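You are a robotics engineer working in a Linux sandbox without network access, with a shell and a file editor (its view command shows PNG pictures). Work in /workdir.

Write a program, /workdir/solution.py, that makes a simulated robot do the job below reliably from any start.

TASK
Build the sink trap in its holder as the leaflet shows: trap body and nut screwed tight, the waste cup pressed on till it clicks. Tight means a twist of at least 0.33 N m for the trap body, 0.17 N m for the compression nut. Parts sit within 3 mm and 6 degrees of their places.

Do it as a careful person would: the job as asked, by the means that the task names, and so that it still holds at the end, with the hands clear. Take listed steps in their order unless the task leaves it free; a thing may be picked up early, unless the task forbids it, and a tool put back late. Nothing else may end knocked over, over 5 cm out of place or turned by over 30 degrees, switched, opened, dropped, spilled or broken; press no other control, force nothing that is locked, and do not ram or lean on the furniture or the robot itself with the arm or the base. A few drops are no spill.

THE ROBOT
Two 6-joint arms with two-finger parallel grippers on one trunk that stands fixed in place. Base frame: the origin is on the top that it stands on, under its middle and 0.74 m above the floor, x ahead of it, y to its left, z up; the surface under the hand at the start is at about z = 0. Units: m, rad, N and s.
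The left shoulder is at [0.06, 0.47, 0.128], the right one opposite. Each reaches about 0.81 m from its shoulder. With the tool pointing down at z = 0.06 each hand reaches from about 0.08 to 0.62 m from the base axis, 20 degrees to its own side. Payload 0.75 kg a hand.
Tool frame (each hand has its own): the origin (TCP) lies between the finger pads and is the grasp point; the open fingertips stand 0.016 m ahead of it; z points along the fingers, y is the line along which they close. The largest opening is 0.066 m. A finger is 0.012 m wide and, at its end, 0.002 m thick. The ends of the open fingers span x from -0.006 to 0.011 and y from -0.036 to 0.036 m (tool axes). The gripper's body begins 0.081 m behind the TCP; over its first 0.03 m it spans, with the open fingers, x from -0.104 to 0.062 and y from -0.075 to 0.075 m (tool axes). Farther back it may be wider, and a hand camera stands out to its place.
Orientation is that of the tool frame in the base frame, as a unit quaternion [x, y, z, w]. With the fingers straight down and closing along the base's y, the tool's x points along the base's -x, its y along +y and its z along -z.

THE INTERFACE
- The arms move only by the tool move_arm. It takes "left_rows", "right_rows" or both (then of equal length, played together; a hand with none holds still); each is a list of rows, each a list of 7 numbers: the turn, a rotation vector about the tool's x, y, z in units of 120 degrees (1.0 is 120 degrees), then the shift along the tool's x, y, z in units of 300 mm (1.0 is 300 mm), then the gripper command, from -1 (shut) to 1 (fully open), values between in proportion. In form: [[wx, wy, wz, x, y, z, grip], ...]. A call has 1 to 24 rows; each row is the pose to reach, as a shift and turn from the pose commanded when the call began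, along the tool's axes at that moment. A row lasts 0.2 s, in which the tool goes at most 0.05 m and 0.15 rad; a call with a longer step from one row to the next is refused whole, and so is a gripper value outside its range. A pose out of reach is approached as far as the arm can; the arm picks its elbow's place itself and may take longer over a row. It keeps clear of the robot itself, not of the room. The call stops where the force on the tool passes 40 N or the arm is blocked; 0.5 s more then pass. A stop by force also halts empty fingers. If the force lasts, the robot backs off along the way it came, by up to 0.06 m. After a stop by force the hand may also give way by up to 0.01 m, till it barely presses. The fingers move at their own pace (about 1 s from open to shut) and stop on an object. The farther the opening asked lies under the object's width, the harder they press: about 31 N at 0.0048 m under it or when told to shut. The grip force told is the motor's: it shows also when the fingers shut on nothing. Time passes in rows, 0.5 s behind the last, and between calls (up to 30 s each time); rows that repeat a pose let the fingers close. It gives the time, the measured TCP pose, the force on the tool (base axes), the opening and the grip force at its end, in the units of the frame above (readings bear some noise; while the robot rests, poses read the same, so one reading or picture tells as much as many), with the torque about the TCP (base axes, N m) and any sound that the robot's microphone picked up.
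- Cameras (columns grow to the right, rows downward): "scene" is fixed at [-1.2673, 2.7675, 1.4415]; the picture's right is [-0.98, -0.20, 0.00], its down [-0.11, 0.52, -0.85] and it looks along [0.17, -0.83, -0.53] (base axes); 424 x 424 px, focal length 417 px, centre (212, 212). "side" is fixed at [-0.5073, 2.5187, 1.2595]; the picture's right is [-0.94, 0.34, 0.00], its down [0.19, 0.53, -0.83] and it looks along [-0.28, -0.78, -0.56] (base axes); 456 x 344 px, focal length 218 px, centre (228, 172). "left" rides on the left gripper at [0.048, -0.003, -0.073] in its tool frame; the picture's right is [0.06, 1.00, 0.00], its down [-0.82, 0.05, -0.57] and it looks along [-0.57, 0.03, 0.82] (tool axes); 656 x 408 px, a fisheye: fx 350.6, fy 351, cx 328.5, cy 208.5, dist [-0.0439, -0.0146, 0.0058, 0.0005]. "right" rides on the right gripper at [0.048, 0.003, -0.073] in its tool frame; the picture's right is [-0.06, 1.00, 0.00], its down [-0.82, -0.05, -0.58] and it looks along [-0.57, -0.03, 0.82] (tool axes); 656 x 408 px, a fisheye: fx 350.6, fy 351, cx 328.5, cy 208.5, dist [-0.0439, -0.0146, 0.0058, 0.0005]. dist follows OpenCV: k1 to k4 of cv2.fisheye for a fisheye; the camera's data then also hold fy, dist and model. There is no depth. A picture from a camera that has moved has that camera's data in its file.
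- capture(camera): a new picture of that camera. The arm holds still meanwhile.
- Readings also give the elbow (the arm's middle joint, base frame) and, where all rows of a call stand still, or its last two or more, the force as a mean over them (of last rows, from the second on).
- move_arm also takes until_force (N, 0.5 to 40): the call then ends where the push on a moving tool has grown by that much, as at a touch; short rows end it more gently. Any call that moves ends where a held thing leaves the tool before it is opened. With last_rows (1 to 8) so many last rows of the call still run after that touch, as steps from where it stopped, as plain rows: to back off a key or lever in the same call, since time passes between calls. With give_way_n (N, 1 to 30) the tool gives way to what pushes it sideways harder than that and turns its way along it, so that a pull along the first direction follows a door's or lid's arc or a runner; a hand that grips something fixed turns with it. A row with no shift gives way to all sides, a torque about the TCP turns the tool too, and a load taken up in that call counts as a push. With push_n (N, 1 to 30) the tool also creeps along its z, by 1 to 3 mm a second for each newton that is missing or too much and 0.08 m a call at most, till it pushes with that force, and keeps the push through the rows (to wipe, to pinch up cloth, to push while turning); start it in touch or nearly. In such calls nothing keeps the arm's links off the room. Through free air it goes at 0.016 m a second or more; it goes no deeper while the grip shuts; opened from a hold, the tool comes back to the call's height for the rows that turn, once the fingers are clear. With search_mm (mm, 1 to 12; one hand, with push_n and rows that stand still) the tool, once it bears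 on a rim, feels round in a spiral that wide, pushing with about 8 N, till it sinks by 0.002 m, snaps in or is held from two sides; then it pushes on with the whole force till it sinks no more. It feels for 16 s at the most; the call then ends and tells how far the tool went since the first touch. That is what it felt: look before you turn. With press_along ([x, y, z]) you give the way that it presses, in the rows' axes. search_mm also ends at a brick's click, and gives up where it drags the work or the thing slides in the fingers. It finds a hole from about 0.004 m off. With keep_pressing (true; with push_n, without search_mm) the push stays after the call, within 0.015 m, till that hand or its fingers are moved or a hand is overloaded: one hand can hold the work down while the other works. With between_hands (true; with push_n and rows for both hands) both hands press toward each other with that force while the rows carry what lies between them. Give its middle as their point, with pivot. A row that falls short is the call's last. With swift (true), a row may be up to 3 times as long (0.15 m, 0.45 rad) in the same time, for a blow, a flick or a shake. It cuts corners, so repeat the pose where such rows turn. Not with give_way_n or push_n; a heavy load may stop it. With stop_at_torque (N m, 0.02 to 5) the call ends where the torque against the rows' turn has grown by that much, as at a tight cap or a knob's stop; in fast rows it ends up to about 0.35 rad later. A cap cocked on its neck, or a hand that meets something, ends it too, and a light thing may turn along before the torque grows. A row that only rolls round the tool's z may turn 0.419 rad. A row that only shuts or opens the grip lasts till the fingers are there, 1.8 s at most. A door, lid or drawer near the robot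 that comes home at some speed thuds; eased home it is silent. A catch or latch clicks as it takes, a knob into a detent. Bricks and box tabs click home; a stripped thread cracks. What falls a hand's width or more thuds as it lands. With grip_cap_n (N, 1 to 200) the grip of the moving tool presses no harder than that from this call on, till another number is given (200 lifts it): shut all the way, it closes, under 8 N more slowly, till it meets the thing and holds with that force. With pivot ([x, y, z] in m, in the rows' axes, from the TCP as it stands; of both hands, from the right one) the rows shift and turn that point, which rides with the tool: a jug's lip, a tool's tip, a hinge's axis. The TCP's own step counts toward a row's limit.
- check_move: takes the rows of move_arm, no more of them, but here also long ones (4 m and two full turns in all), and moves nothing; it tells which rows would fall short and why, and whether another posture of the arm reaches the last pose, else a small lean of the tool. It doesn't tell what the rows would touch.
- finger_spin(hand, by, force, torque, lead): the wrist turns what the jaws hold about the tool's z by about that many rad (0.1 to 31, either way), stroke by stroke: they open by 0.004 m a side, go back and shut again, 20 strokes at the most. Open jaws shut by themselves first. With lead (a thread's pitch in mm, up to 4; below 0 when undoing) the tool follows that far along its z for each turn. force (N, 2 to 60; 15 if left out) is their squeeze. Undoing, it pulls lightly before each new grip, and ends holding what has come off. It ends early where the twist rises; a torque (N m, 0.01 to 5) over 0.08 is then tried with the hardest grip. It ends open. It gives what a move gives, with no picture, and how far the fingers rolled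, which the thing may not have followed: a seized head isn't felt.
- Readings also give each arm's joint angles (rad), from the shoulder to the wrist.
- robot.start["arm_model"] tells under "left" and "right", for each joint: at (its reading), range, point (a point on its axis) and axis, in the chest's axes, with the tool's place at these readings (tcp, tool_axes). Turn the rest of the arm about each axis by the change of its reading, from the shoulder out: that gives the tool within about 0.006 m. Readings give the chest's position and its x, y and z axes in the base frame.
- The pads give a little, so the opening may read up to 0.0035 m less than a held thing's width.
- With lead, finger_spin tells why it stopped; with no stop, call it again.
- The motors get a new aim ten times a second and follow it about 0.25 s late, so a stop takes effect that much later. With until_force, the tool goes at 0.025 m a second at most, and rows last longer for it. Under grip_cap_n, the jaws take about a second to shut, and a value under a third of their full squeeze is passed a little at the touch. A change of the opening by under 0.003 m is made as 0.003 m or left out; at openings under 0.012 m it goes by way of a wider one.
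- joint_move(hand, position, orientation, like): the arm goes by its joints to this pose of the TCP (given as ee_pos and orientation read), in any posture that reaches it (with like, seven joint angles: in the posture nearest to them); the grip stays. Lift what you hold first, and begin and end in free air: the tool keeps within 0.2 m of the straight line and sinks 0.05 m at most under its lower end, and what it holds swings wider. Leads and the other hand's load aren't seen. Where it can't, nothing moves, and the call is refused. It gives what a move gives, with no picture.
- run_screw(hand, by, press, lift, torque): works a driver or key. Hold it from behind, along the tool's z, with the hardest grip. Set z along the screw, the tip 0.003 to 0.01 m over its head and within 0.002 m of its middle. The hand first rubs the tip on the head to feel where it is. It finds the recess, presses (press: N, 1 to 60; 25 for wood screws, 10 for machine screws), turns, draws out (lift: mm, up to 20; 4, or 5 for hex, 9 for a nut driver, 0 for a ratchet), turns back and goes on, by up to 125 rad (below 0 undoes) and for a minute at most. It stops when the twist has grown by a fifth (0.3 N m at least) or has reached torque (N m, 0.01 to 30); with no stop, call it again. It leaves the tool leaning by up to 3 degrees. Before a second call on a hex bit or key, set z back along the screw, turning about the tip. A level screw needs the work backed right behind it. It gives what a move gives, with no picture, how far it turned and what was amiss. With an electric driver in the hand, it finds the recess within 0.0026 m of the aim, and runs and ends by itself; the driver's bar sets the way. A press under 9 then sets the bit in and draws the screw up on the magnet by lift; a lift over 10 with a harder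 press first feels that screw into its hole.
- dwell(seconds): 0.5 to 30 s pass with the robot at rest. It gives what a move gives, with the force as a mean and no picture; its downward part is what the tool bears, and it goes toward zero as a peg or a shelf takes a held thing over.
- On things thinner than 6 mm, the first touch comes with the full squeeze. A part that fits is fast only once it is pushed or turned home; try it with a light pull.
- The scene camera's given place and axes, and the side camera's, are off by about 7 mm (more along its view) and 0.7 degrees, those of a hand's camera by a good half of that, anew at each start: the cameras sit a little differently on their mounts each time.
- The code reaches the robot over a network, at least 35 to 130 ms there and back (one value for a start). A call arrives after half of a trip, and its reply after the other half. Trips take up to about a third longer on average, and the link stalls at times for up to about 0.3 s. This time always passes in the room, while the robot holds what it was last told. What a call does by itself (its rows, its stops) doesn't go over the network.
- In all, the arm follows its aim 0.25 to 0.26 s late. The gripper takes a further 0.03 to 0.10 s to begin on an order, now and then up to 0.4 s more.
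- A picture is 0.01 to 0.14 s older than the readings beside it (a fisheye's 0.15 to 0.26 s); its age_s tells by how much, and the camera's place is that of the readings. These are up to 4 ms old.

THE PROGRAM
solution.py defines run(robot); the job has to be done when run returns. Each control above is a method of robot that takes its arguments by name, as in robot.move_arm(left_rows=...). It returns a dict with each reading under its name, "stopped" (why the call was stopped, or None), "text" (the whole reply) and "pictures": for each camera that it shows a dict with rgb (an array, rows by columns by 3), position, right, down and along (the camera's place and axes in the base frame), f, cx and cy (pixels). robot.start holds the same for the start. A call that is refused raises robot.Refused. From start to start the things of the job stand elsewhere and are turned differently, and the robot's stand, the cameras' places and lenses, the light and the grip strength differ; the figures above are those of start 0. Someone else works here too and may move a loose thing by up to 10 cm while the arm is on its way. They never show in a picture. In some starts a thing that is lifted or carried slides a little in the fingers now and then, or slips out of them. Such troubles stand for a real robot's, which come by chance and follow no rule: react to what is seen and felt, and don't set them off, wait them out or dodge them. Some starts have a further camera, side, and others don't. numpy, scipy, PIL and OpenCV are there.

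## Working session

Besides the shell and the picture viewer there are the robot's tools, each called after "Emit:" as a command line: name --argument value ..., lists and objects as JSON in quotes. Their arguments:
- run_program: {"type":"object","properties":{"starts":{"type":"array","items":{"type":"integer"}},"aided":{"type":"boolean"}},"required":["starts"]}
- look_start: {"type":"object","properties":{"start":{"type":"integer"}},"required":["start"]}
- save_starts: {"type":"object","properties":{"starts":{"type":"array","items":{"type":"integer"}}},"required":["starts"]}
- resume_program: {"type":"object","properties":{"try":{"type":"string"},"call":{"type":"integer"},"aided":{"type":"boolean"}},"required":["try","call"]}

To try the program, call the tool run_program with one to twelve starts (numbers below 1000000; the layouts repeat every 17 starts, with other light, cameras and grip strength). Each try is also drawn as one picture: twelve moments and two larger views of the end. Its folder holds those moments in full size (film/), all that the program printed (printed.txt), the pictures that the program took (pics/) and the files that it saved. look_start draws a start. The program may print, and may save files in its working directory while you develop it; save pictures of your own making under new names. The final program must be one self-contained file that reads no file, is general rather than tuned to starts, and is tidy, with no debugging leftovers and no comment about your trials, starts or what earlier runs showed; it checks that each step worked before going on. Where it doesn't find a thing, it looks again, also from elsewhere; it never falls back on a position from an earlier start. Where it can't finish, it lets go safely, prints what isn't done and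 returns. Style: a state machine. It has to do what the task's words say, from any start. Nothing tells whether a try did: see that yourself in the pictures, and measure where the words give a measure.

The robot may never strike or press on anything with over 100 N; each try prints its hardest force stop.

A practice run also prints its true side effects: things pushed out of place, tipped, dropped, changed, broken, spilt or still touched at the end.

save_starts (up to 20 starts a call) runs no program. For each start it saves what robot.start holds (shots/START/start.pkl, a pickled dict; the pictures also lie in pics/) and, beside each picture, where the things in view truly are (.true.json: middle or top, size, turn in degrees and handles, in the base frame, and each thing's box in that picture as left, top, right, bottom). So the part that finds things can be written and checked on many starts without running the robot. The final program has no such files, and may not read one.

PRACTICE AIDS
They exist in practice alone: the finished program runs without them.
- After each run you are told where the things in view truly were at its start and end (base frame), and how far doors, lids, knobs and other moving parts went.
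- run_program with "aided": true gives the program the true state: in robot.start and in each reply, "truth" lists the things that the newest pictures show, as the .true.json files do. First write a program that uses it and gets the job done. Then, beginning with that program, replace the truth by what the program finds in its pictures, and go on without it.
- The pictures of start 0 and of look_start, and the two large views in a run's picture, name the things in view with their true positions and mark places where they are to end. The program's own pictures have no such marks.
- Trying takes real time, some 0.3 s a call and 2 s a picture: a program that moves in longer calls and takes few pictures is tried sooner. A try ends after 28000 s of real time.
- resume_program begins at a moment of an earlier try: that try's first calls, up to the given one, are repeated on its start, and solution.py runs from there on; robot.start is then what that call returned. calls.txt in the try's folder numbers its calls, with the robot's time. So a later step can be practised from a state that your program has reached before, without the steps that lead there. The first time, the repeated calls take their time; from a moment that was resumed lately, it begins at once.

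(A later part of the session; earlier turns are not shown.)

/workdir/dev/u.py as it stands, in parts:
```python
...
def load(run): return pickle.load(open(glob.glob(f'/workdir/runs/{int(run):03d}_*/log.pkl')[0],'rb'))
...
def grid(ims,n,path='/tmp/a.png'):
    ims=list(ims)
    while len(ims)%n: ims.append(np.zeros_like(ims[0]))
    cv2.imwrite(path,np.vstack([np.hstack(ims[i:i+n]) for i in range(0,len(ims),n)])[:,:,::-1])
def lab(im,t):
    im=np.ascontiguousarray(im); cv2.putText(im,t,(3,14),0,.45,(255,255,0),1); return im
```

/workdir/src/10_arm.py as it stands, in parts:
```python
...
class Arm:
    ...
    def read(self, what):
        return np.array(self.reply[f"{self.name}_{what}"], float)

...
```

View /tmp/a.png

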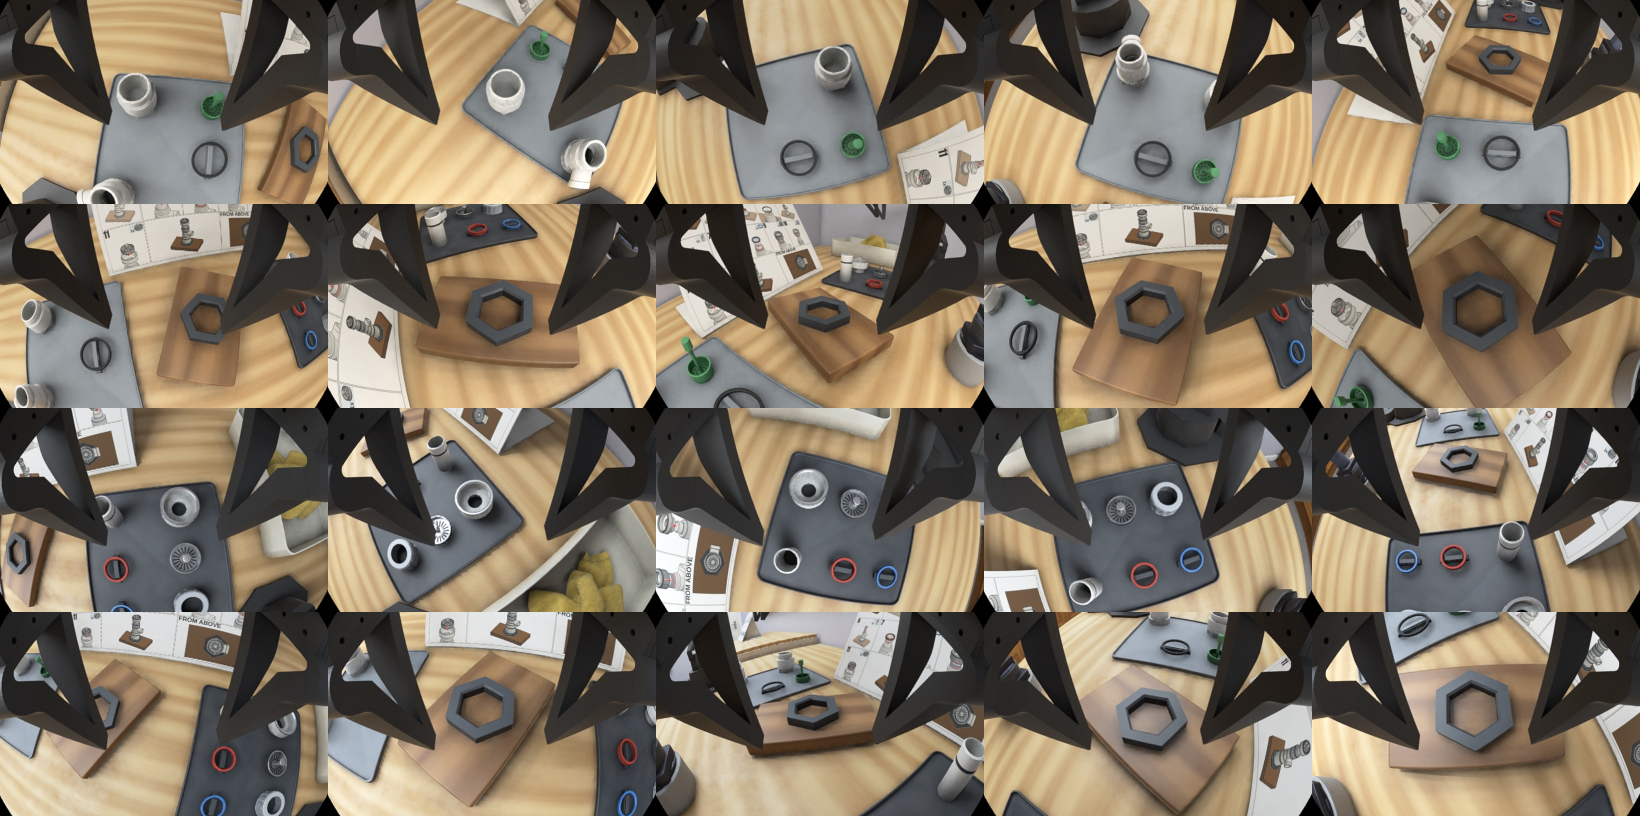

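```bash
cd /workdir && ls -la . src dev runs && cat src/00_head.py src/10_arm.py
```

```text
.:
total 48
drwxr-xr-x  8 agent agent  4096 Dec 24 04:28 .
drwxr-xr-x 22 root  root   4096 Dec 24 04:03 ..
drwxr-xr-x  2 agent agent  4096 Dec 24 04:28 dev
drwxr-xr-x  2 agent agent  4096 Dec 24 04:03 pics
drwxr-xr-x 18 agent agent  4096 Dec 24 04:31 runs
drwxr-xr-x 19 agent agent  4096 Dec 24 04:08 shots
-rw-r--r--  1 agent agent 10655 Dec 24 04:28 solution.py
drwxr-xr-x  2 agent agent  4096 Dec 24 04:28 src
drwxr-xr-x  3 agent agent  4096 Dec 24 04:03 start0
-rw-r--r--  1 agent agent  1117 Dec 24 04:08 tr.py

dev:
total 68
drwxr-xr-x 2 agent agent 4096 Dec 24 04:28 .
drwxr-xr-x 8 agent agent 4096 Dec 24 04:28 ..
-rw-r--r-- 1 agent agent 4321 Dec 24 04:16 ba.py
-rw-r--r-- 1 agent agent 2567 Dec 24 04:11 base0.py
-rw-r--r-- 1 agent agent 2381 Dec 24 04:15 c1.py
-rw-r--r-- 1 agent agent 1526 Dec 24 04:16 c2.py
-rw-r--r-- 1 agent agent 1102 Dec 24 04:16 c3.py
-rw-r--r-- 1 agent agent 2587 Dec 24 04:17 c4.py
-rw-r--r-- 1 agent agent  311 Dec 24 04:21 f1.py
-rw-r--r-- 1 agent agent  627 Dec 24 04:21 f2.py
-rw-r--r-- 1 agent agent 2622 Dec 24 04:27 g1.py
-rw-r--r-- 1 agent agent 2040 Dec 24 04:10 k0.py
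-rw-r--r-- 1 agent agent 1205 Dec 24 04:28 survey_run.py
-rw-r--r-- 1 agent agent  747 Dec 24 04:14 u.py
-rw-r--r-- 1 agent agent 4350 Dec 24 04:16 v1.py

runs:
total 72
drwxr-xr-x 18 agent agent 4096 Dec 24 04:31 .
drwxr-xr-x  8 agent agent 4096 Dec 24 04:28 ..
drwxr-xr-x  3 agent agent 4096 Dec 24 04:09 002_start3
drwxr-xr-x  4 agent agent 4096 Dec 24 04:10 003_start0
drwxr-xr-x  4 agent agent 4096 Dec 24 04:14 004_start0
drwxr-xr-x  4 agent agent 4096 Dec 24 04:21 005_start0
drwxr-xr-x  4 agent agent 4096 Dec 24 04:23 006_start0
drwxr-xr-x  4 agent agent 4096 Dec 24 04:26 007_start0
drwxr-xr-x  4 agent agent 4096 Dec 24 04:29 008_start1
drwxr-xr-x  4 agent agent 4096 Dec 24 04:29 008_start2
drwxr-xr-x  4 agent agent 4096 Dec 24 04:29 008_start4
drwxr-xr-x  4 agent agent 4096 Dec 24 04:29 008_start6
drwxr-xr-x  4 agent agent 4096 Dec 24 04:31 009_start20
drwxr-xr-x  4 agent agent 4096 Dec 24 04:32 009_start25
drwxr-xr-x  4 agent agent 4096 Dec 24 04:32 009_start26
drwxr-xr-x  4 agent agent 4096 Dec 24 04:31 009_start27
drwxr-xr-x  4 agent agent 4096 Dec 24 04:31 009_start28
drwxr-xr-x  4 agent agent 4096 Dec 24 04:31 009_start32

src:
total 20
drwxr-xr-x 2 agent agent 4096 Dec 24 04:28 .
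drwxr-xr-x 8 agent agent 4096 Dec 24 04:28 ..
-rw-r--r-- 1 agent agent 2806 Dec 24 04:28 00_head.py
-rw-r--r-- 1 agent agent 6644 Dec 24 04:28 10_arm.py
"""Builds the sink trap in its holder, part by part, in the leaflet's order.

The hands' readings are off by several degrees, so the robot first calibrates
both arms on the things in front of it.  Each part then passes through the
states of `Builder`: it is found, gripped, measured in the hand, set in its
place, screwed or pressed home, and checked in a new picture.

Lengths are in m and angles in rad, except in the tables of shapes (mm).
"""
from dataclasses import dataclass

import cv2
import numpy as np
from scipy.spatial.transform import Rotation

MM = 0.001
DEG = np.pi / 180
UP = np.array([0.0, 0.0, 1.0])


class Setback(Exception):
    """A step did not work; the state machine decides how to go on."""


# ---------------------------------------------------------------- geometry

def turn(vector):
    return cv2.Rodrigues(np.asarray(vector, float))[0]


def turn_vector(matrix):
    return Rotation.from_matrix(matrix).as_rotvec()


def about_z(angle):
    return turn([0, 0, angle])


def about_y(angle):
    return turn([0, angle, 0])


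def wrap(angle, period=2 * np.pi):
    return (angle + period / 2) % period - period / 2


def norm(vectors):
    return np.linalg.norm(vectors, axis=-1)


def unit(vectors):
    return vectors / (norm(vectors)[..., None] + 1e-12)


def heading(vector):
    return np.arctan2(vector[1], vector[0])


class Pose:
    """A frame with origin p and axes R (as columns)."""

    def __init__(self, p=(0, 0, 0), R=None):
        self.p = np.array(p, float)
        self.R = np.eye(3) if R is None else R

    def __mul__(self, other):
        return Pose(self.p + self.R @ other.p, self.R @ other.R)

    def inverse(self):
        return Pose(-self.p @ self.R, self.R.T)

    def outward(self, points):
        return points @ self.R.T + self.p

    def inward(self, points):
        return (points - self.p) @ self.R

    def shifted(self, shift):
        return Pose(self.p + shift, self.R)

    def raised(self, height):
        return self.shifted(height * UP)

    def nudged(self, twist):
        """Shifted by twist[:3] and turned about its origin by twist[3:]."""
        return Pose(self.p + twist[:3], turn(twist[3:]) @ self.R)

    def twist_from(self, other):
        return np.r_[self.p - other.p, turn_vector(self.R @ other.R.T)]

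    def swung(self, angle, centre):
        """Turned about the vertical through centre."""
        R = about_z(angle)
        return Pose(centre + R @ (self.p - centre), R @ self.R)

    @property
    def yaw(self):
        return heading(self.R[:, 0])

    @property
    def tilt(self):
        return np.arccos(np.clip(self.R[2, 2], -1, 1))


def hand_axes(yaw, lean):
    """Fingers down, then leaning toward the heading yaw, where the camera looks too."""
    return about_z(yaw) @ about_y(np.pi - lean)


# -------------------------------------------------------------------- arms

UPPER_ARM = np.array([0.0595, 0.0, 0.3])
FOREARM = 0.3
HAND = 0.1998
REACH = 0.601
WIDEST = 0.066
JOINT_LOW = np.array([-2.9, -0.9, 0.25, -2.9, 0.25, -2.95])
JOINT_HIGH = np.array([2.9, 1.19, 3.0, 2.9, 2.15, 2.95])


class Arm:
    """One arm.  Poses going in and out are true ones; `errors` links them to the readings.

    errors holds the joints' zeros, the twist of the arm's foot and that of the camera's mount.
    """

    SPREAD = np.r_[np.array([1.5, 1, 1, 3, 3, 3]) * DEG, [9 * MM] * 3, [0.3 * DEG] * 3,
                   [5 * MM] * 3, [0.6 * DEG] * 3]

    def __init__(self, robot, name):
        self.robot = robot
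        self.name = name
        model = robot.start["arm_model"][name]
        self.shoulder = np.add(model["point"][1], robot.start["chest position"])
        self.sense = np.sign(model["axis"][0][2])
        self.side = np.sign(self.shoulder[1])
        self.errors = np.zeros(18)
        self.reply = robot.start
        self.command = self.reading
        self.opening = WIDEST
        picture = robot.start["pictures"][name]
        axes = np.c_[picture["right"], picture["down"], picture["along"]]
        self.given_mount = self.reading.inverse() * Pose(picture["position"], turn(turn_vector(axes)))

    def read(self, what):
        return np.array(self.reply[f"{self.name}_{what}"], float)

    @property
    def reading(self):
        return Pose(self.read("ee_pos"), Rotation.from_quat(self.read("orientation")).as_matrix())

    @property
    def joints(self):
        return np.delete(self.read("joint angles"), 2)

    @property
    def gap(self):
        return float(self.read("finger_gap"))

    @property
    def pose(self):
        return self.true_pose(self.reading, self.joints, self.errors)

    @property
    def mount(self):
        return self.given_mount.nudged(self.errors[12:])

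    def forward(self, q):
        upper = about_z(self.sense * q[0]) @ about_y(q[1])
        fore = upper @ about_y(q[2])
        hand = fore @ about_z(self.sense * q[3]) @ about_y(q[4]) @ about_z(self.sense * q[5])
        return Pose(self.shoulder + upper @ UPPER_ARM + FOREARM * fore[:, 2] + HAND * hand[:, 2], hand)

    def backward(self, pose):
        """Joint angles for a pose; the arm is stretched toward one that is too far."""
        wrist = pose.p - HAND * pose.R[:, 2] - self.shoulder
        upper, crank = norm(UPPER_ARM), np.arctan2(UPPER_ARM[0], UPPER_ARM[2])
        cosine = (wrist @ wrist - upper ** 2 - FOREARM ** 2) / (2 * upper * FOREARM)
        bend = np.arccos(np.clip(cosine, -1, 0.99))
        lift = (np.arctan2(norm(wrist[:2]), wrist[2]) - crank
                - np.arctan2(FOREARM * np.sin(bend), upper + FOREARM * np.cos(bend)))
        rest = (about_z(heading(wrist)) @ about_y(lift + bend + crank)).T @ pose.R
        return np.array([self.sense * heading(wrist), lift, bend + crank,
                         self.sense * heading(rest[:, 2]), np.arccos(np.clip(rest[2, 2], -1, 1)),
                         self.sense * np.arctan2(rest[2, 1], -rest[2, 0])])

    def foot(self, errors):
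        return Pose(self.shoulder).nudged(errors[6:12]) * Pose(-self.shoulder)

    def true_pose(self, reading, joints, errors):
        slip = self.forward(joints + errors[:6]).twist_from(self.forward(joints))
        return self.foot(errors) * reading.nudged(slip)

    def joints_for(self, pose):
        return self.backward(self.foot(self.errors).inverse() * pose) - self.errors[:6]

    def reading_for(self, pose):
        return self.forward(self.joints_for(pose))

    def bearing(self, point):
        return heading(point - self.shoulder)

    def reaches(self, pose, spare=0.0):
        """Whether the pose is within the joints' ranges with the elbow kept over the arm's foot."""
        q = self.joints_for(pose)
        reading = self.forward(q)
        stretch = norm(reading.p - HAND * reading.R[:, 2] - self.shoulder)
        overhang = self.side * UPPER_ARM[2] * np.sin(q[1]) * np.sin(self.sense * q[0])
        return bool(stretch < REACH - spare and overhang < 0.085
                    and np.all(q > JOINT_LOW) and np.all(q < JOINT_HIGH))

    def play(self, commands, **options):
        """Runs commanded poses as rows; returns why the arm stopped, or None."""
        for first in range(0, len(commands), 24):
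            batch = commands[first:first + 24]
            steps = [self.command.inverse() * command for command in batch]
            grip = float(np.clip(2 * self.opening / WIDEST - 1, -1, 1))
            rows = [np.r_[turn_vector(step.R) / (120 * DEG), step.p / 0.3, grip].tolist() for step in steps]
            self.reply = self.robot.move_arm(**{f"{self.name}_rows": rows}, **options)
            if self.reply["stopped"]:
                self.command = self.reading
                return self.reply["stopped"]
            self.command = batch[-1]
        return None

    def path(self, start, end, stride=0.035):
        """Poses on an arc round the shoulder, the hand turning the way that its wrist allows."""
        def split(pose):
            bearing = self.bearing(pose.p)
            yaw = bearing + wrap(heading(pose.R[:, 1]) - np.pi / 2 - bearing)
            radius = norm((pose.p - self.shoulder)[:2])
            return np.array([bearing, radius, pose.p[2], yaw]), about_z(-yaw) @ pose.R

        (first, lean), (last, last_lean) = split(start), split(end)
        change, tip = last - first, turn_vector(last_lean @ lean.T)
        length = norm(change[:3] * [max(first[1], last[1]), 1, 1])
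        count = int(max(length / stride, (abs(change[3]) + norm(tip)) / 0.14)) + 1
        poses = []
        for share in np.arange(1, count + 1) / count:
            bearing, radius, height, yaw = first + share * change
            place = np.r_[self.shoulder[:2] + radius * about_z(bearing)[:2, 0], height]
            poses.append(Pose(place, about_z(yaw) @ turn(share * tip) @ lean))
        return poses

    def go(self, *poses, stride=0.035, rest=0):
        """Moves through free air by way of the poses."""
        commands = [self.command]
        for pose in poses:
            commands += self.path(commands[-1], self.reading_for(pose), stride)
        stopped = self.play(commands[1:] + commands[-1:] * rest)
        if stopped:
            raise Setback(stopped)

    def aimed_at(self, point, distance, yaw, lean):
        """The pose from which the camera has the point in the middle of its picture."""
        axes, mount = hand_axes(yaw, lean), self.mount
        return Pose(point - axes @ (mount.p + distance * mount.R[:, 2]), axes)
```

```bash
cd /workdir && cat tr.py dev/u.py dev/v1.py dev/survey_run.py
```

```text
import json,glob,pickle,numpy as np
from scipy.spatial.transform import Rotation as Ro
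def truth(s):
    T={}
    for f in glob.glob(f'/workdir/shots/{s}/pics/*.true.json'):
        for t in json.load(open(f))['things']: T[t['name']]=t
    return T
if __name__=='__main__':
  A=[truth(s) for s in range(17)]
  names=sorted(set(n for T in A for n in T))
  print(names)
  for n in names:
    print(n, A[0].get(n,{}).get('size'))
    print('   ',' '.join(f"({T[n]['centre'][0]:.2f},{T[n]['centre'][1]:.2f},{T[n]['foot_top_z'][0]*1000:.0f},{T[n]['yaw']:.0f})" if n in T and 'yaw' in T[n] else '-' for T in A))
    print('   ',set(str(T[n].get('size')) for T in A if n in T))
  print([ (s,t) for s,T in enumerate(A) for t in T.values() if 'size' not in t][:3])
  for s in range(17):
    d=pickle.load(open(f'shots/{s}/start.pkl','rb'))
    o=[]
    for h in ('left','right'):
        p=d['pictures'][h]; R=Ro.from_quat(d[h+'_orientation']).as_matrix()
        o+=[np.round(d[h+'_ee_pos'],2),(R.T@(p['position']-d[h+'_ee_pos'])).round(3),(R.T@p['along']).round(2)]
    print(s,*o,p['f'],p['cx'],p['cy'],len(d['pictures']))
import pickle,cv2,numpy as np,sys,glob,json,os
sys.path.insert(0,'/workdir');sys.path.insert(0,'/workdir/dev')
from tr import truth
from scipy.spatial.transform import Rotation as Ro
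from scipy.optimize import least_squares
np.set_printoptions(precision=4,suppress=True,linewidth=200)
def load(run): return pickle.load(open(glob.glob(f'/workdir/runs/{int(run):03d}_*/log.pkl')[0],'rb'))
def pic(r): return list(r['pictures'].values())[0]
def grid(ims,n,path='/tmp/a.png'):
    ims=list(ims)
    while len(ims)%n: ims.append(np.zeros_like(ims[0]))
    cv2.imwrite(path,np.vstack([np.hstack(ims[i:i+n]) for i in range(0,len(ims),n)])[:,:,::-1])
def lab(im,t):
    im=np.ascontiguousarray(im); cv2.putText(im,t,(3,14),0,.45,(255,255,0),1); return im
from u import *
from base0 import Rz,Ry,fk,ik,SH,SG
from scipy.ndimage import map_coordinates
def rv(w): return Ro.from_rotvec(w).as_matrix()
class View:
    def __init__(s,p):
        s.p=p; s.rgb=p['rgb']; s.C=np.array(p['position']); R=np.c_[p['right'],p['down'],p['along']]
        u,_,v=np.linalg.svd(R); s.R=u@v; s.C0=s.C.copy(); s.R0=s.R.copy()
        g=cv2.GaussianBlur(s.rgb.astype(np.float32),(0,0),0.7)
        s.gx,s.gy=[cv2.Sobel(g,cv2.CV_32F,1,0)/8,cv2.Sobel(g,cv2.CV_32F,0,1)/8]
        m=np.ones(s.rgb.shape[:2],np.uint8); m[:3]=0;m[-3:]=0;m[:,:12]=0;m[:,-12:]=0
        cv2.fillPoly(m,[np.array([[0,215],[180,128],[245,125],[235,190],[170,408],[0,408]]),np.array([[656,215],[476,128],[411,120],[421,190],[486,408],[656,408]])],0)
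        yy,xx=np.mgrid[:408,:656]; m[np.hypot(xx-328,yy-208)>345]=0
        s.m=m
    def pc(s,x):
        p=s.p; r=np.hypot(x[...,0],x[...,1])+1e-12; th=np.arctan2(r,x[...,2]); k=p['dist']; t2=np.minimum(th,1.5)**2
        t=th*(1+t2*(k[0]+t2*(k[1]+t2*(k[2]+t2*k[3]))))/r
        return np.stack([p['cx']-.5+p['f']*t*x[...,0],p['cy']-.5+p['fy']*t*x[...,1]],-1)
    def proj(s,X,C=None,R=None):
        return s.pc((X-(s.C if C is None else C))@(s.R if R is None else R))
    def ok(s,u):
        return s.m[np.clip(u[...,1].round().astype(int),0,407),np.clip(u[...,0].round().astype(int),0,655)]>0
    def dd(s,u,n):
        sh=u.shape[:-1]; U=u.reshape(-1,sh[-1],2).astype(np.float32)
        gx=cv2.remap(s.gx,U,None,cv2.INTER_CUBIC).reshape(*sh,3); gy=cv2.remap(s.gy,U,None,cv2.INTER_CUBIC).reshape(*sh,3)
        return gx*n[...,:1]+gy*n[...,1:]
    def un(s,P,T):
        u=s.proj(P); t=s.proj(P+T*1e-4)-u; t/=np.linalg.norm(t,axis=-1,keepdims=True)+1e-12
        return u,np.stack([t[...,1],-t[...,0]],-1)
# profile: (r,z,use)
PROF={
'trap bowl':[(0,0,0),(24,0,0),(24,15,0),(29,15,1),(29,45,1),(24,45,0),(24,62,1),(20.5,62,1),(20.5,15,0),(0,15,0)],
'sediment catcher':[(0,0,0),(19.5,0,1),(19.5,14,1),(17,14,1),(17,2,0),(2.5,2,0),(2.5,45,0),(6,45,0),(6,59,1),(0,59,0)],
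'bowl seal':[(24.5,0,1),(28.5,0,1),(28.5,5,1),(24.5,5,1)],
'trap body':[(25,0,0),(29,0,1),(29,16,0),(24,16,0),(24,54,0),(20,54,0),(20,68,1),(16.8,68,1),(16.8,16,0),(25,16,0)],
'inlet pipe':[(14,0,0),(16,0,1),(16,73,1),(14,73,1)],
'pipe seal':[(16.5,0,1),(20.5,0,1),(20.5,8,1),(16.5,8,1)],
'thrust ring':[(16.8,0,1),(20.5,0,1),(20.5,5,1),(16.8,5,1)],
'compression nut':[(21,0,0),(26,0,1),(26,28,1),(17,28,1),(17,25,0),(21,25,0)],
'strainer basket':[(0,0,0),(24,0,0),(24,12,1),(22,12,1),(22,2,0),(2.5,2,0),(2.5,20,0),(6,20,0),(6,31,1),(0,31,0)],
'waste cup':[(16,0,0),(19,0,0),(19,16,0),(28,18,0),(28,37,0),(29.5,37,0),(29.5,39,1),(25,39,1),(25,22,0),(14,20,0),(14,17,0),(16,17,0)],
}
def occ(prof):
    m=np.zeros((400,160),np.uint8); cv2.fillPoly(m,[np.round(np.array(prof)[:,:2]*4*16+[0,64]).astype(np.int32)],1,shift=4)
    return cv2.erode(m,np.ones((3,3),np.uint8),borderType=cv2.BORDER_REPLICATE)
STEP=np.r_[np.arange(.7,10,.7),np.arange(10,130,1.5)]/1000
def hidden(P,C,objs):
    d=C-P; d/=np.linalg.norm(d,axis=1,keepdims=True); X=P[:,None]+d[:,None]*STEP[:,None]; h=np.zeros(len(P),bool)
    for o,m in objs:
        x=X-o; r=np.clip(np.hypot(x[...,0],x[...,1])*4000+.5,0,159).astype(int); z=np.clip(x[...,2]*4000+4.5,0,399).astype(int)
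        h|=m[z,r].any(1)
    return h
def circ(r,z,n):
    a=np.arange(n)*2*np.pi/n; c,s=np.cos(a),np.sin(a)
    return np.c_[r*c,r*s,z+0*c]/1000,np.c_[-s,c,0*c]
def seg(a,b,n):
    a=np.array(a,float);b=np.array(b,float); t=(np.arange(n)+1)[:,None]/(n+1)
    return (a+(b-a)*t)/1000,np.tile((b-a)/np.linalg.norm(b-a),(n,1))
def poly(V,n): 
    o=[seg(V[i],V[(i+1)%len(V)],n) for i in range(len(V))]; return np.vstack([a for a,b in o]),np.vstack([b for a,b in o])
def hexa(af,z,ph=0): return [(af/np.cos(np.pi/6)*np.cos(a),af/np.cos(np.pi/6)*np.sin(a),z) for a in np.arange(6)*np.pi/3+ph]
def draw(v,P,k=3,box=None,col=None):
    im=cv2.resize(v.rgb,None,fx=k,fy=k,interpolation=cv2.INTER_CUBIC)
    for i,u in enumerate(v.proj(P)): cv2.circle(im,tuple(np.round((u+.5)*k-.5).astype(int).tolist()),1 if k>2 else 0,(255,0,255) if col is None else col[i],-1)
    if box: im=im[box[1]*k:box[3]*k,box[0]*k:box[2]*k]
    return im[::-1,::-1]
def foot(t):
    o=np.r_[t['centre'][:2],t['foot_top_z'][0]]
    if t['name']=='trap body': o=o-Rz(np.radians(t['yaw']))@[.01,0,0]
    return o
import pickle
WIDE=[(0.27,0.28,0,-15),(0.30,0.40,-60,-15),(0.30,0.24,70,-20),(0.24,0.24,100,-15),(0.28,0.25,-90,0),(0.22,0.10,-20,-10)]
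def run(robot):
    T={t['name']:t for t in robot.start['truth']}
    arms=[Arm(robot,h) for h in('left','right')]; LOG=[]
    def snap(a,tag):
        r=robot.capture(camera=a.name); LOG.append((tag,a.name,{k:v for k,v in a.reply.items() if k not in('truth',)},r['pictures'][a.name],r['truth']))
    def wide(a,i):
        x,y,yaw,lean=WIDE[i]; return Pose([x,y*a.side,.2],hand_axes(yaw*DEG*a.side,lean*DEG))
    for a in arms: a.go(wide(a,0))
    for a in arms:
        for i in range(len(WIDE)):
            if not a.reaches(wide(a,i)): print('no',i); continue
            a.go(wide(a,i),rest=2); snap(a,'wide')
        c=np.array(T['trap holder']['centre'])+[0,0,.02]; b=a.bearing(c)
        for dy,lean,dist in ((-50,0,.2),(0,25,.27),(50,0,.2),(0,-15,.17)):
            for l in range(lean,50,5):
                p=a.aimed_at(c,dist,b+dy*DEG,l*DEG); p.p[2]=max(p.p[2],.12)
                if a.reaches(p,.005): a.go(p,rest=2); snap(a,'near'); break
            else: print('no near')
        a.go(wide(a,0))
    pickle.dump((robot.start,LOG),open('log.pkl','wb'))
```

```bash
cd /workdir && cat dev/ba.py dev/g1.py; python3 -c "
import json
print(open('shots/0/pics/000_scene.true.json').read()[:3500])"; ls start0/pics pics
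```

```text
from v1 import *
from c1 import match
import scipy.sparse as sp, copy
# features: dict(obj,kind,r,z)
def feats0():
    F=[]
    for n,pr in PROF.items():
        for i,(r,z,u) in enumerate(pr):
            if u: F.append(dict(obj=n,kind='c',r=r,z=z,r0=r,z0=z))
    F+=[dict(obj='trap holder',kind='h',r=39,z=39),dict(obj='trap holder',kind='h',r=28,z=39),dict(obj='trap holder',kind='b',r=0,z=25)]
    for n in('grey parts tray','black parts tray'): F.append(dict(obj=n,kind='t',r=0,z=6))
    for f in F: f['r0']=f['r'];f['z0']=f['z']
    return F
def fpts(f,k=''):
    r,z=f['r'+k],f['z'+k]
    if f['kind']=='c': return circ(r,z,int(f['r0']*2))
    if f['kind']=='h': return poly(hexa(r,z,np.pi/6),8)
    a,b=((100+r,60+r) if f['kind']=='b' else (120+r,130+r))
    return poly([(a,b,z),(-a,b,z),(-a,-b,z),(a,-b,z)],16)
class BA:
    def __init__(s,V,T,F):
        s.V=V;s.F=F;s.names=sorted(set(f['obj'] for f in F)); s.O={n:np.r_[foot(T[n]),np.radians(T[n]['yaw'])] for n in s.names}; s.O0=copy.deepcopy(s.O); s.occ={n:occ(PROF[n]) for n in PROF}; s.vis={}
    def pts(s,v):
        P=[];Tt=[];I=[]
        for i,f in enumerate(s.F):
            o=s.O[f['obj']];R=Rz(o[3]); p,t=fpts(f); p=p@R.T+o[:3];t=t@R.T
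            if (id(v),i) not in s.vis:
                k=v.ok(v.proj(p))&(np.linalg.norm(p-v.C,axis=1)<.4)
                if f['kind'] in 'bt': k&=((v.C-p)*np.cross(t,[0,0,1])).sum(1)<0
                p0=fpts(f,'0')[0]@R.T+o[:3]
                if k.any(): k[k]=~hidden(p0[k],v.C,[(s.O[n][:3],m) for n,m in s.occ.items()])
                s.vis[id(v),i]=k
            k=s.vis[id(v),i]; P.append(p[k]);Tt.append(t[k]);I+=[i]*k.sum()
        return np.vstack(P),np.vstack(Tt),np.array(I)
    def step(s,w,geo=1,pri=None):
        nv,nf,no=len(s.V),len(s.F),len(s.names); N=6*nv+2*nf+4*no; H=np.zeros((N,N));b=np.zeros(N); allr=[]; s.info=[]; s.fr=[[] for f in s.F]
        oi=np.array([s.names.index(f['obj']) for f in s.F]); OO=np.array([s.O[n] for n in s.names])
        for j,v in enumerate(s.V):
            P,Tt,I=s.pts(v); q,n,ok=match(v,P,Tt,w); P,Tt,I,q,n=P[ok],Tt[ok],I[ok],q[ok],n[ok]
            u=v.proj(P); r=((u-q)*n).sum(1); a=np.stack([((v.proj(P+e*1e-5)-u)*n).sum(1)/1e-5 for e in np.eye(3)],1)
            J=np.zeros((len(P),6+2*nf+4*no)); ar=np.arange(len(P))
            J[:,:3]=-a;J[:,3:6]=-np.cross(P-v.C,a)
            J[ar,6+2*I]=(a*np.cross(Tt,[0,0,1])).sum(1)/1000;J[ar,7+2*I]=a[:,2]/1000
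            for k in range(3): J[ar,6+2*nf+4*oi[I]+k]=a[:,k]
            J[ar,6+2*nf+4*oi[I]+3]=np.cross(P-OO[oi[I],:3],a)[:,2]
            W=1/(1+(r/(w/4))**2)/1.0; idx=np.r_[6*j:6*j+6,6*nv:N]; h=(J.T*W)@J
            H[np.ix_(idx,idx)]+=h; b[idx]-=(J.T*W)@r; allr.append(np.median(abs(r))); s.info.append(h[:6,:6])
            for i in set(I): s.fr[i]+=list(r[I==i])
            H[6*j:6*j+6,6*j:6*j+6]+=np.diag([1/.005**2]*3+[1/.03**2]*3)
        for i,f in enumerate(s.F):
            for k,c in enumerate('rz'): m=6*nv+2*i+k; ww=1/geo**2; H[m,m]+=ww; b[m]-=(f[c]-f[c+'0'])*ww*(geo>.1)
        for i,n in enumerate(s.names):
            for k,sg in enumerate([.0003,.0003,.0002,.005]): m=6*nv+2*nf+4*i+k; H[m,m]+=1/sg**2; b[m]-=(s.O[n][k]-s.O0[n][k])/sg**2
        d=np.linalg.solve(H,b)
        for j,v in enumerate(s.V): v.C=v.C+d[6*j:6*j+3];v.R=rv(d[6*j+3:6*j+6])@v.R
        for i,f in enumerate(s.F): f['r']+=d[6*nv+2*i];f['z']+=d[6*nv+2*i+1]
        for i,n in enumerate(s.names): s.O[n]+=d[6*nv+2*nf+4*i:][:4]
        return np.array(allr)
def evid(ba,n,k=5):
    rs=np.arange(2,33,.25); zs=np.arange(-3,80,.25); E=np.zeros((len(zs),len(rs)));o=ba.O[n][:3]; cnt=0
    for v in ba.V:
        if np.linalg.norm(v.C-o)>.26 or not v.ok(v.proj(o)): continue
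        for a in np.arange(0,6.28,.2):
            P=o+np.stack(np.broadcast_arrays(rs[None]*np.cos(a),rs[None]*np.sin(a),zs[:,None]),-1)/1000
            u,nn=v.un(P,np.array([-np.sin(a),np.cos(a),0])); E+=np.minimum(np.linalg.norm(v.dd(u,nn),axis=-1),25)*v.ok(u)
    E=(E/E.max()*255).astype(np.uint8); im=cv2.applyColorMap(cv2.resize(E[::-1],None,fx=2,fy=2),cv2.COLORMAP_INFERNO)[:,:,::-1].copy()
    pt=lambda r,z:(int((r-2)*8),int((79.75-z)*8))
    for z in range(0,80,10): cv2.putText(im,str(z),pt(2,z),0,.35,(255,255,255))
    cv2.polylines(im,[np.array([pt(r,z) for r,z,u in PROF[n]])],True,(0,255,0))
    return lab(im,n)
from ba import *
L=[l[1] for l in load(7) if l[0]=='gap']
CAM={'left':(np.array([.0481,-.0034,-.073])+[-.001,-.006,.0053],rv(np.radians([.2,.3,-2.25]))@rv([-0.4906,-0.4635,1.4606])),'right':(np.array([.0478,.0026,-.0726])+[-.0022,.0055,.0023],rv(np.radians([.4,-.2,-.2]))@rv([-0.4675,-0.4993,1.5758]))}
V=[View(pic(r)) for r in L]; H=['left']*5+['right']*5; G=[r['gap']*1000 for r in L]
def lines(g,gap):
    x0,x1,zt,xf,o1,x2,o2,dy=g[:8]; yf,yn=g[22:24]; P=[];T=[]
    for s in(-1,1):
        y=gap/2+dy
        for a,b,n in (((x1,s*(y+yn),zt),(x0,s*y,zt),8),((x0,s*y,zt),(xf,s*(y+yf),-35),25),((x2,s*(y+o2),-12),(x1,s*(y+o1),zt),20)):
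            p,t=seg(a,b,n);P.append(p);T.append(t*s)
    return np.vstack(P),np.vstack(T)
def cam(x,h):
    c=x[8:15] if h=='left' else x[15:22]; Z=Rz(c[6]/57.3); return Z@(CAM[h][0]+c[:3]/1000),Z@rv(c[3:6]/57.3)@CAM[h][1]
x=np.r_[-6,6,16,-8,1,22,15,0,np.zeros(16)]
pts={'left':[(224,143),(227,176),(464,159),(457,189)],'right':[(195,147),(202,176),(429,131.5),(426.5,164)]}
pri=lambda x:np.r_[x[8:14]/[.7,.7,1,.2,.2,.1],x[15:21]/[.7,.7,1,.2,.2,.1]]
def r0(x):
    return np.r_[np.concatenate([(V[0].proj(np.array([(x[1],-33,x[2]),(x[0],-33,x[2]),(x[1],33,x[2]),(x[0],33,x[2])])/1000,*cam(x,h))-pts[h]).ravel() for h in pts]),pri(x)]
x[[0,1,2]+list(range(8,22))]=least_squares(r0,x).x[[0,1,2]+list(range(8,22))]; print(x)
def pt(X,h,g,s): return V[0].proj(np.array([X[0],s*(g/2+X[1]),X[2]])/1000,*cam(x,h))
E=least_squares(lambda X:np.concatenate([pt(X,h,g,s)-u for h,g,s,u in (('left',66,-1,(20,223)),('left',35,-1,(85,232)),('left',6,-1,(196,245)),('left',6,1,(510,256)),('right',6,-1,(172,225)),('right',6,1,(461,209)))]),[20,10,-20]);print(E.x,E.fun)
F=least_squares(lambda X:np.concatenate([pt([X[0],0,X[1]],h,g,s)-u for h,g,s,u in (('left',66,-1,(163,408)),('left',66,1,(516,408)))]),[-10,-40]);print(F.x,F.fun)
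x[3]=x[0]+(F.x[0]-x[0])*(x[2]+35)/(x[2]-F.x[1]); k=(x[2]+12)/(x[2]-E.x[2]); x[5]=x[1]+(E.x[0]-x[1])*k; x[6]=1+(E.x[1]-1)*k
for w in (5,4,3,2,2):
    M=[]
    for v,h,g in zip(V,H,G):
        v.C,v.R=cam(x,h); P,T=lines(x,g); u,n=v.un(P,T); o=np.arange(-w,w+.01,.1); m=v.dd(u[:,None]+n[:,None]*o[:,None],n[:,None]).sum(-1)
        print(np.sign(m.sum()),end=' ') if w==5 else 0;M.append((u+n*o[(m*np.sign(m.sum())).argmax(1)][:,None],n))
    f=least_squares(lambda x:np.r_[np.concatenate([((v.proj(lines(x,g)[0],*cam(x,h))-q)*n).sum(1) for v,h,g,(q,n) in zip(V,H,G,M) if g>10]),pri(x)],x,loss='cauchy',f_scale=w/4); x=f.x
print(x[:8],x[8:15],x[15:],np.median(abs(f.fun)))
for h in CAM: C,R=cam(x,h); print(C,R.T)
print(np.median(f.fun[:-12].reshape(8,-1),0).round(1))
{"time_s": 0.0, "things": [{"name": "trap holder", "centre": [0.346, 0.06, 0.02], "size": [0.2, 0.12, 0.039], "yaw": 132.0, "tilt": 0, "foot_top_z": [0.0, 0.039], "box": [69, 164, 91, 179]}, {"name": "trap bowl", "centre": [0.364, 0.4, 0.035], "size": [0.058, 0.058, 0.062], "yaw": -81.0, "tilt": 0, "foot_top_z": [0.004, 0.066], "box": [50, 183, 59, 194]}, {"name": "sediment catcher", "centre": [0.382, 0.281, 0.034], "size": [0.039, 0.039, 0.059], "yaw": -81.0, "tilt": 0, "foot_top_z": [0.004, 0.063]}, {"name": "bowl seal", "centre": [0.298, 0.268, 0.015], "size": [0.057, 0.057, 0.005], "yaw": -81.0, "tilt": 0, "foot_top_z": [0.012, 0.017]}, {"name": "inlet pipe", "centre": [0.385, -0.15, 0.041], "size": [0.032, 0.032, 0.073], "yaw": -90.0, "tilt": 0, "foot_top_z": [0.004, 0.077], "box": [84, 152, 89, 161]}, {"name": "pipe seal", "centre": [0.3, -0.15, 0.016], "size": [0.041, 0.041, 0.008], "yaw": -90.0, "tilt": 0, "foot_top_z": [0.012, 0.02]}, {"name": "thrust ring", "centre": [0.22, -0.15, 0.015], "size": [0.041, 0.041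, 0.005], "yaw": -90.0, "tilt": 0, "foot_top_z": [0.012, 0.017]}, {"name": "strainer basket", "centre": [0.307, -0.26, 0.02], "size": [0.048, 0.048, 0.031], "yaw": -90.0, "tilt": 0, "foot_top_z": [0.004, 0.035]}, {"name": "trap body", "centre": [0.249, 0.405, 0.038], "size": [0.078, 0.058, 0.068], "yaw": 146.0, "tilt": 0, "foot_top_z": [0.004, 0.072], "box": [64, 184, 74, 195]}, {"name": "compression nut", "centre": [0.23, -0.26, 0.018], "size": [0.052, 0.052, 0.028], "yaw": -90.0, "tilt": 0, "foot_top_z": [0.004, 0.032], "box": [106, 153, 113, 158]}, {"name": "waste cup", "centre": [0.385, -0.26, 0.024], "size": [0.059, 0.059, 0.039], "yaw": -90.0, "tilt": 0, "foot_top_z": [0.004, 0.043], "box": [88, 150, 96, 156]}, {"name": "grey parts tray", "centre": [0.299, 0.329, 0.008], "size": [0.24, 0.26, 0.015], "yaw": -81.0, "tilt": 0, "foot_top_z": [0.0, 0.015], "box": [45, 180, 86, 197]}, {"name": "black parts tray", "centre": [0.305, -0.215, 0.008], "size": [0.24, 0.26, 0.015], "yaw": -90.0, "tilt": 0, "foot_top_z": [0.0, 0.015], "box": [86, 152, 119, 166]}, {"name": "sink trap leaflet", "centre": [0.598, 0.107, 0.133], "size": [0.42, 0.193, 0.265], "yaw": -94.0, "tilt": 0, "foot_top_z": [0.0, 0.265], "box": [16, 131, 72, 186]}]}
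pics:

start0/pics:
000_left.json
000_left.png
000_right.json
000_right.png
000_scene.json
000_scene.png
000_side.json
000_side.png
```

```bash
cd /workdir/dev && python3 -c "
from u import *
st,L=pickle.load(open('/workdir/runs/009_start20/log.pkl','rb'))
print(len(L))
grid([lab(l[3]['rgb'][::-1,::-1],l[0]+l[1]) for l in L if l[1]=='left'][:9],3,'/tmp/a.png')
grid([lab(l[3]['rgb'][::-1,::-1],l[0]+l[1]) for l in L if l[1]=='right'][:9],3,'/tmp/b.png')
"
```

```text
19
```

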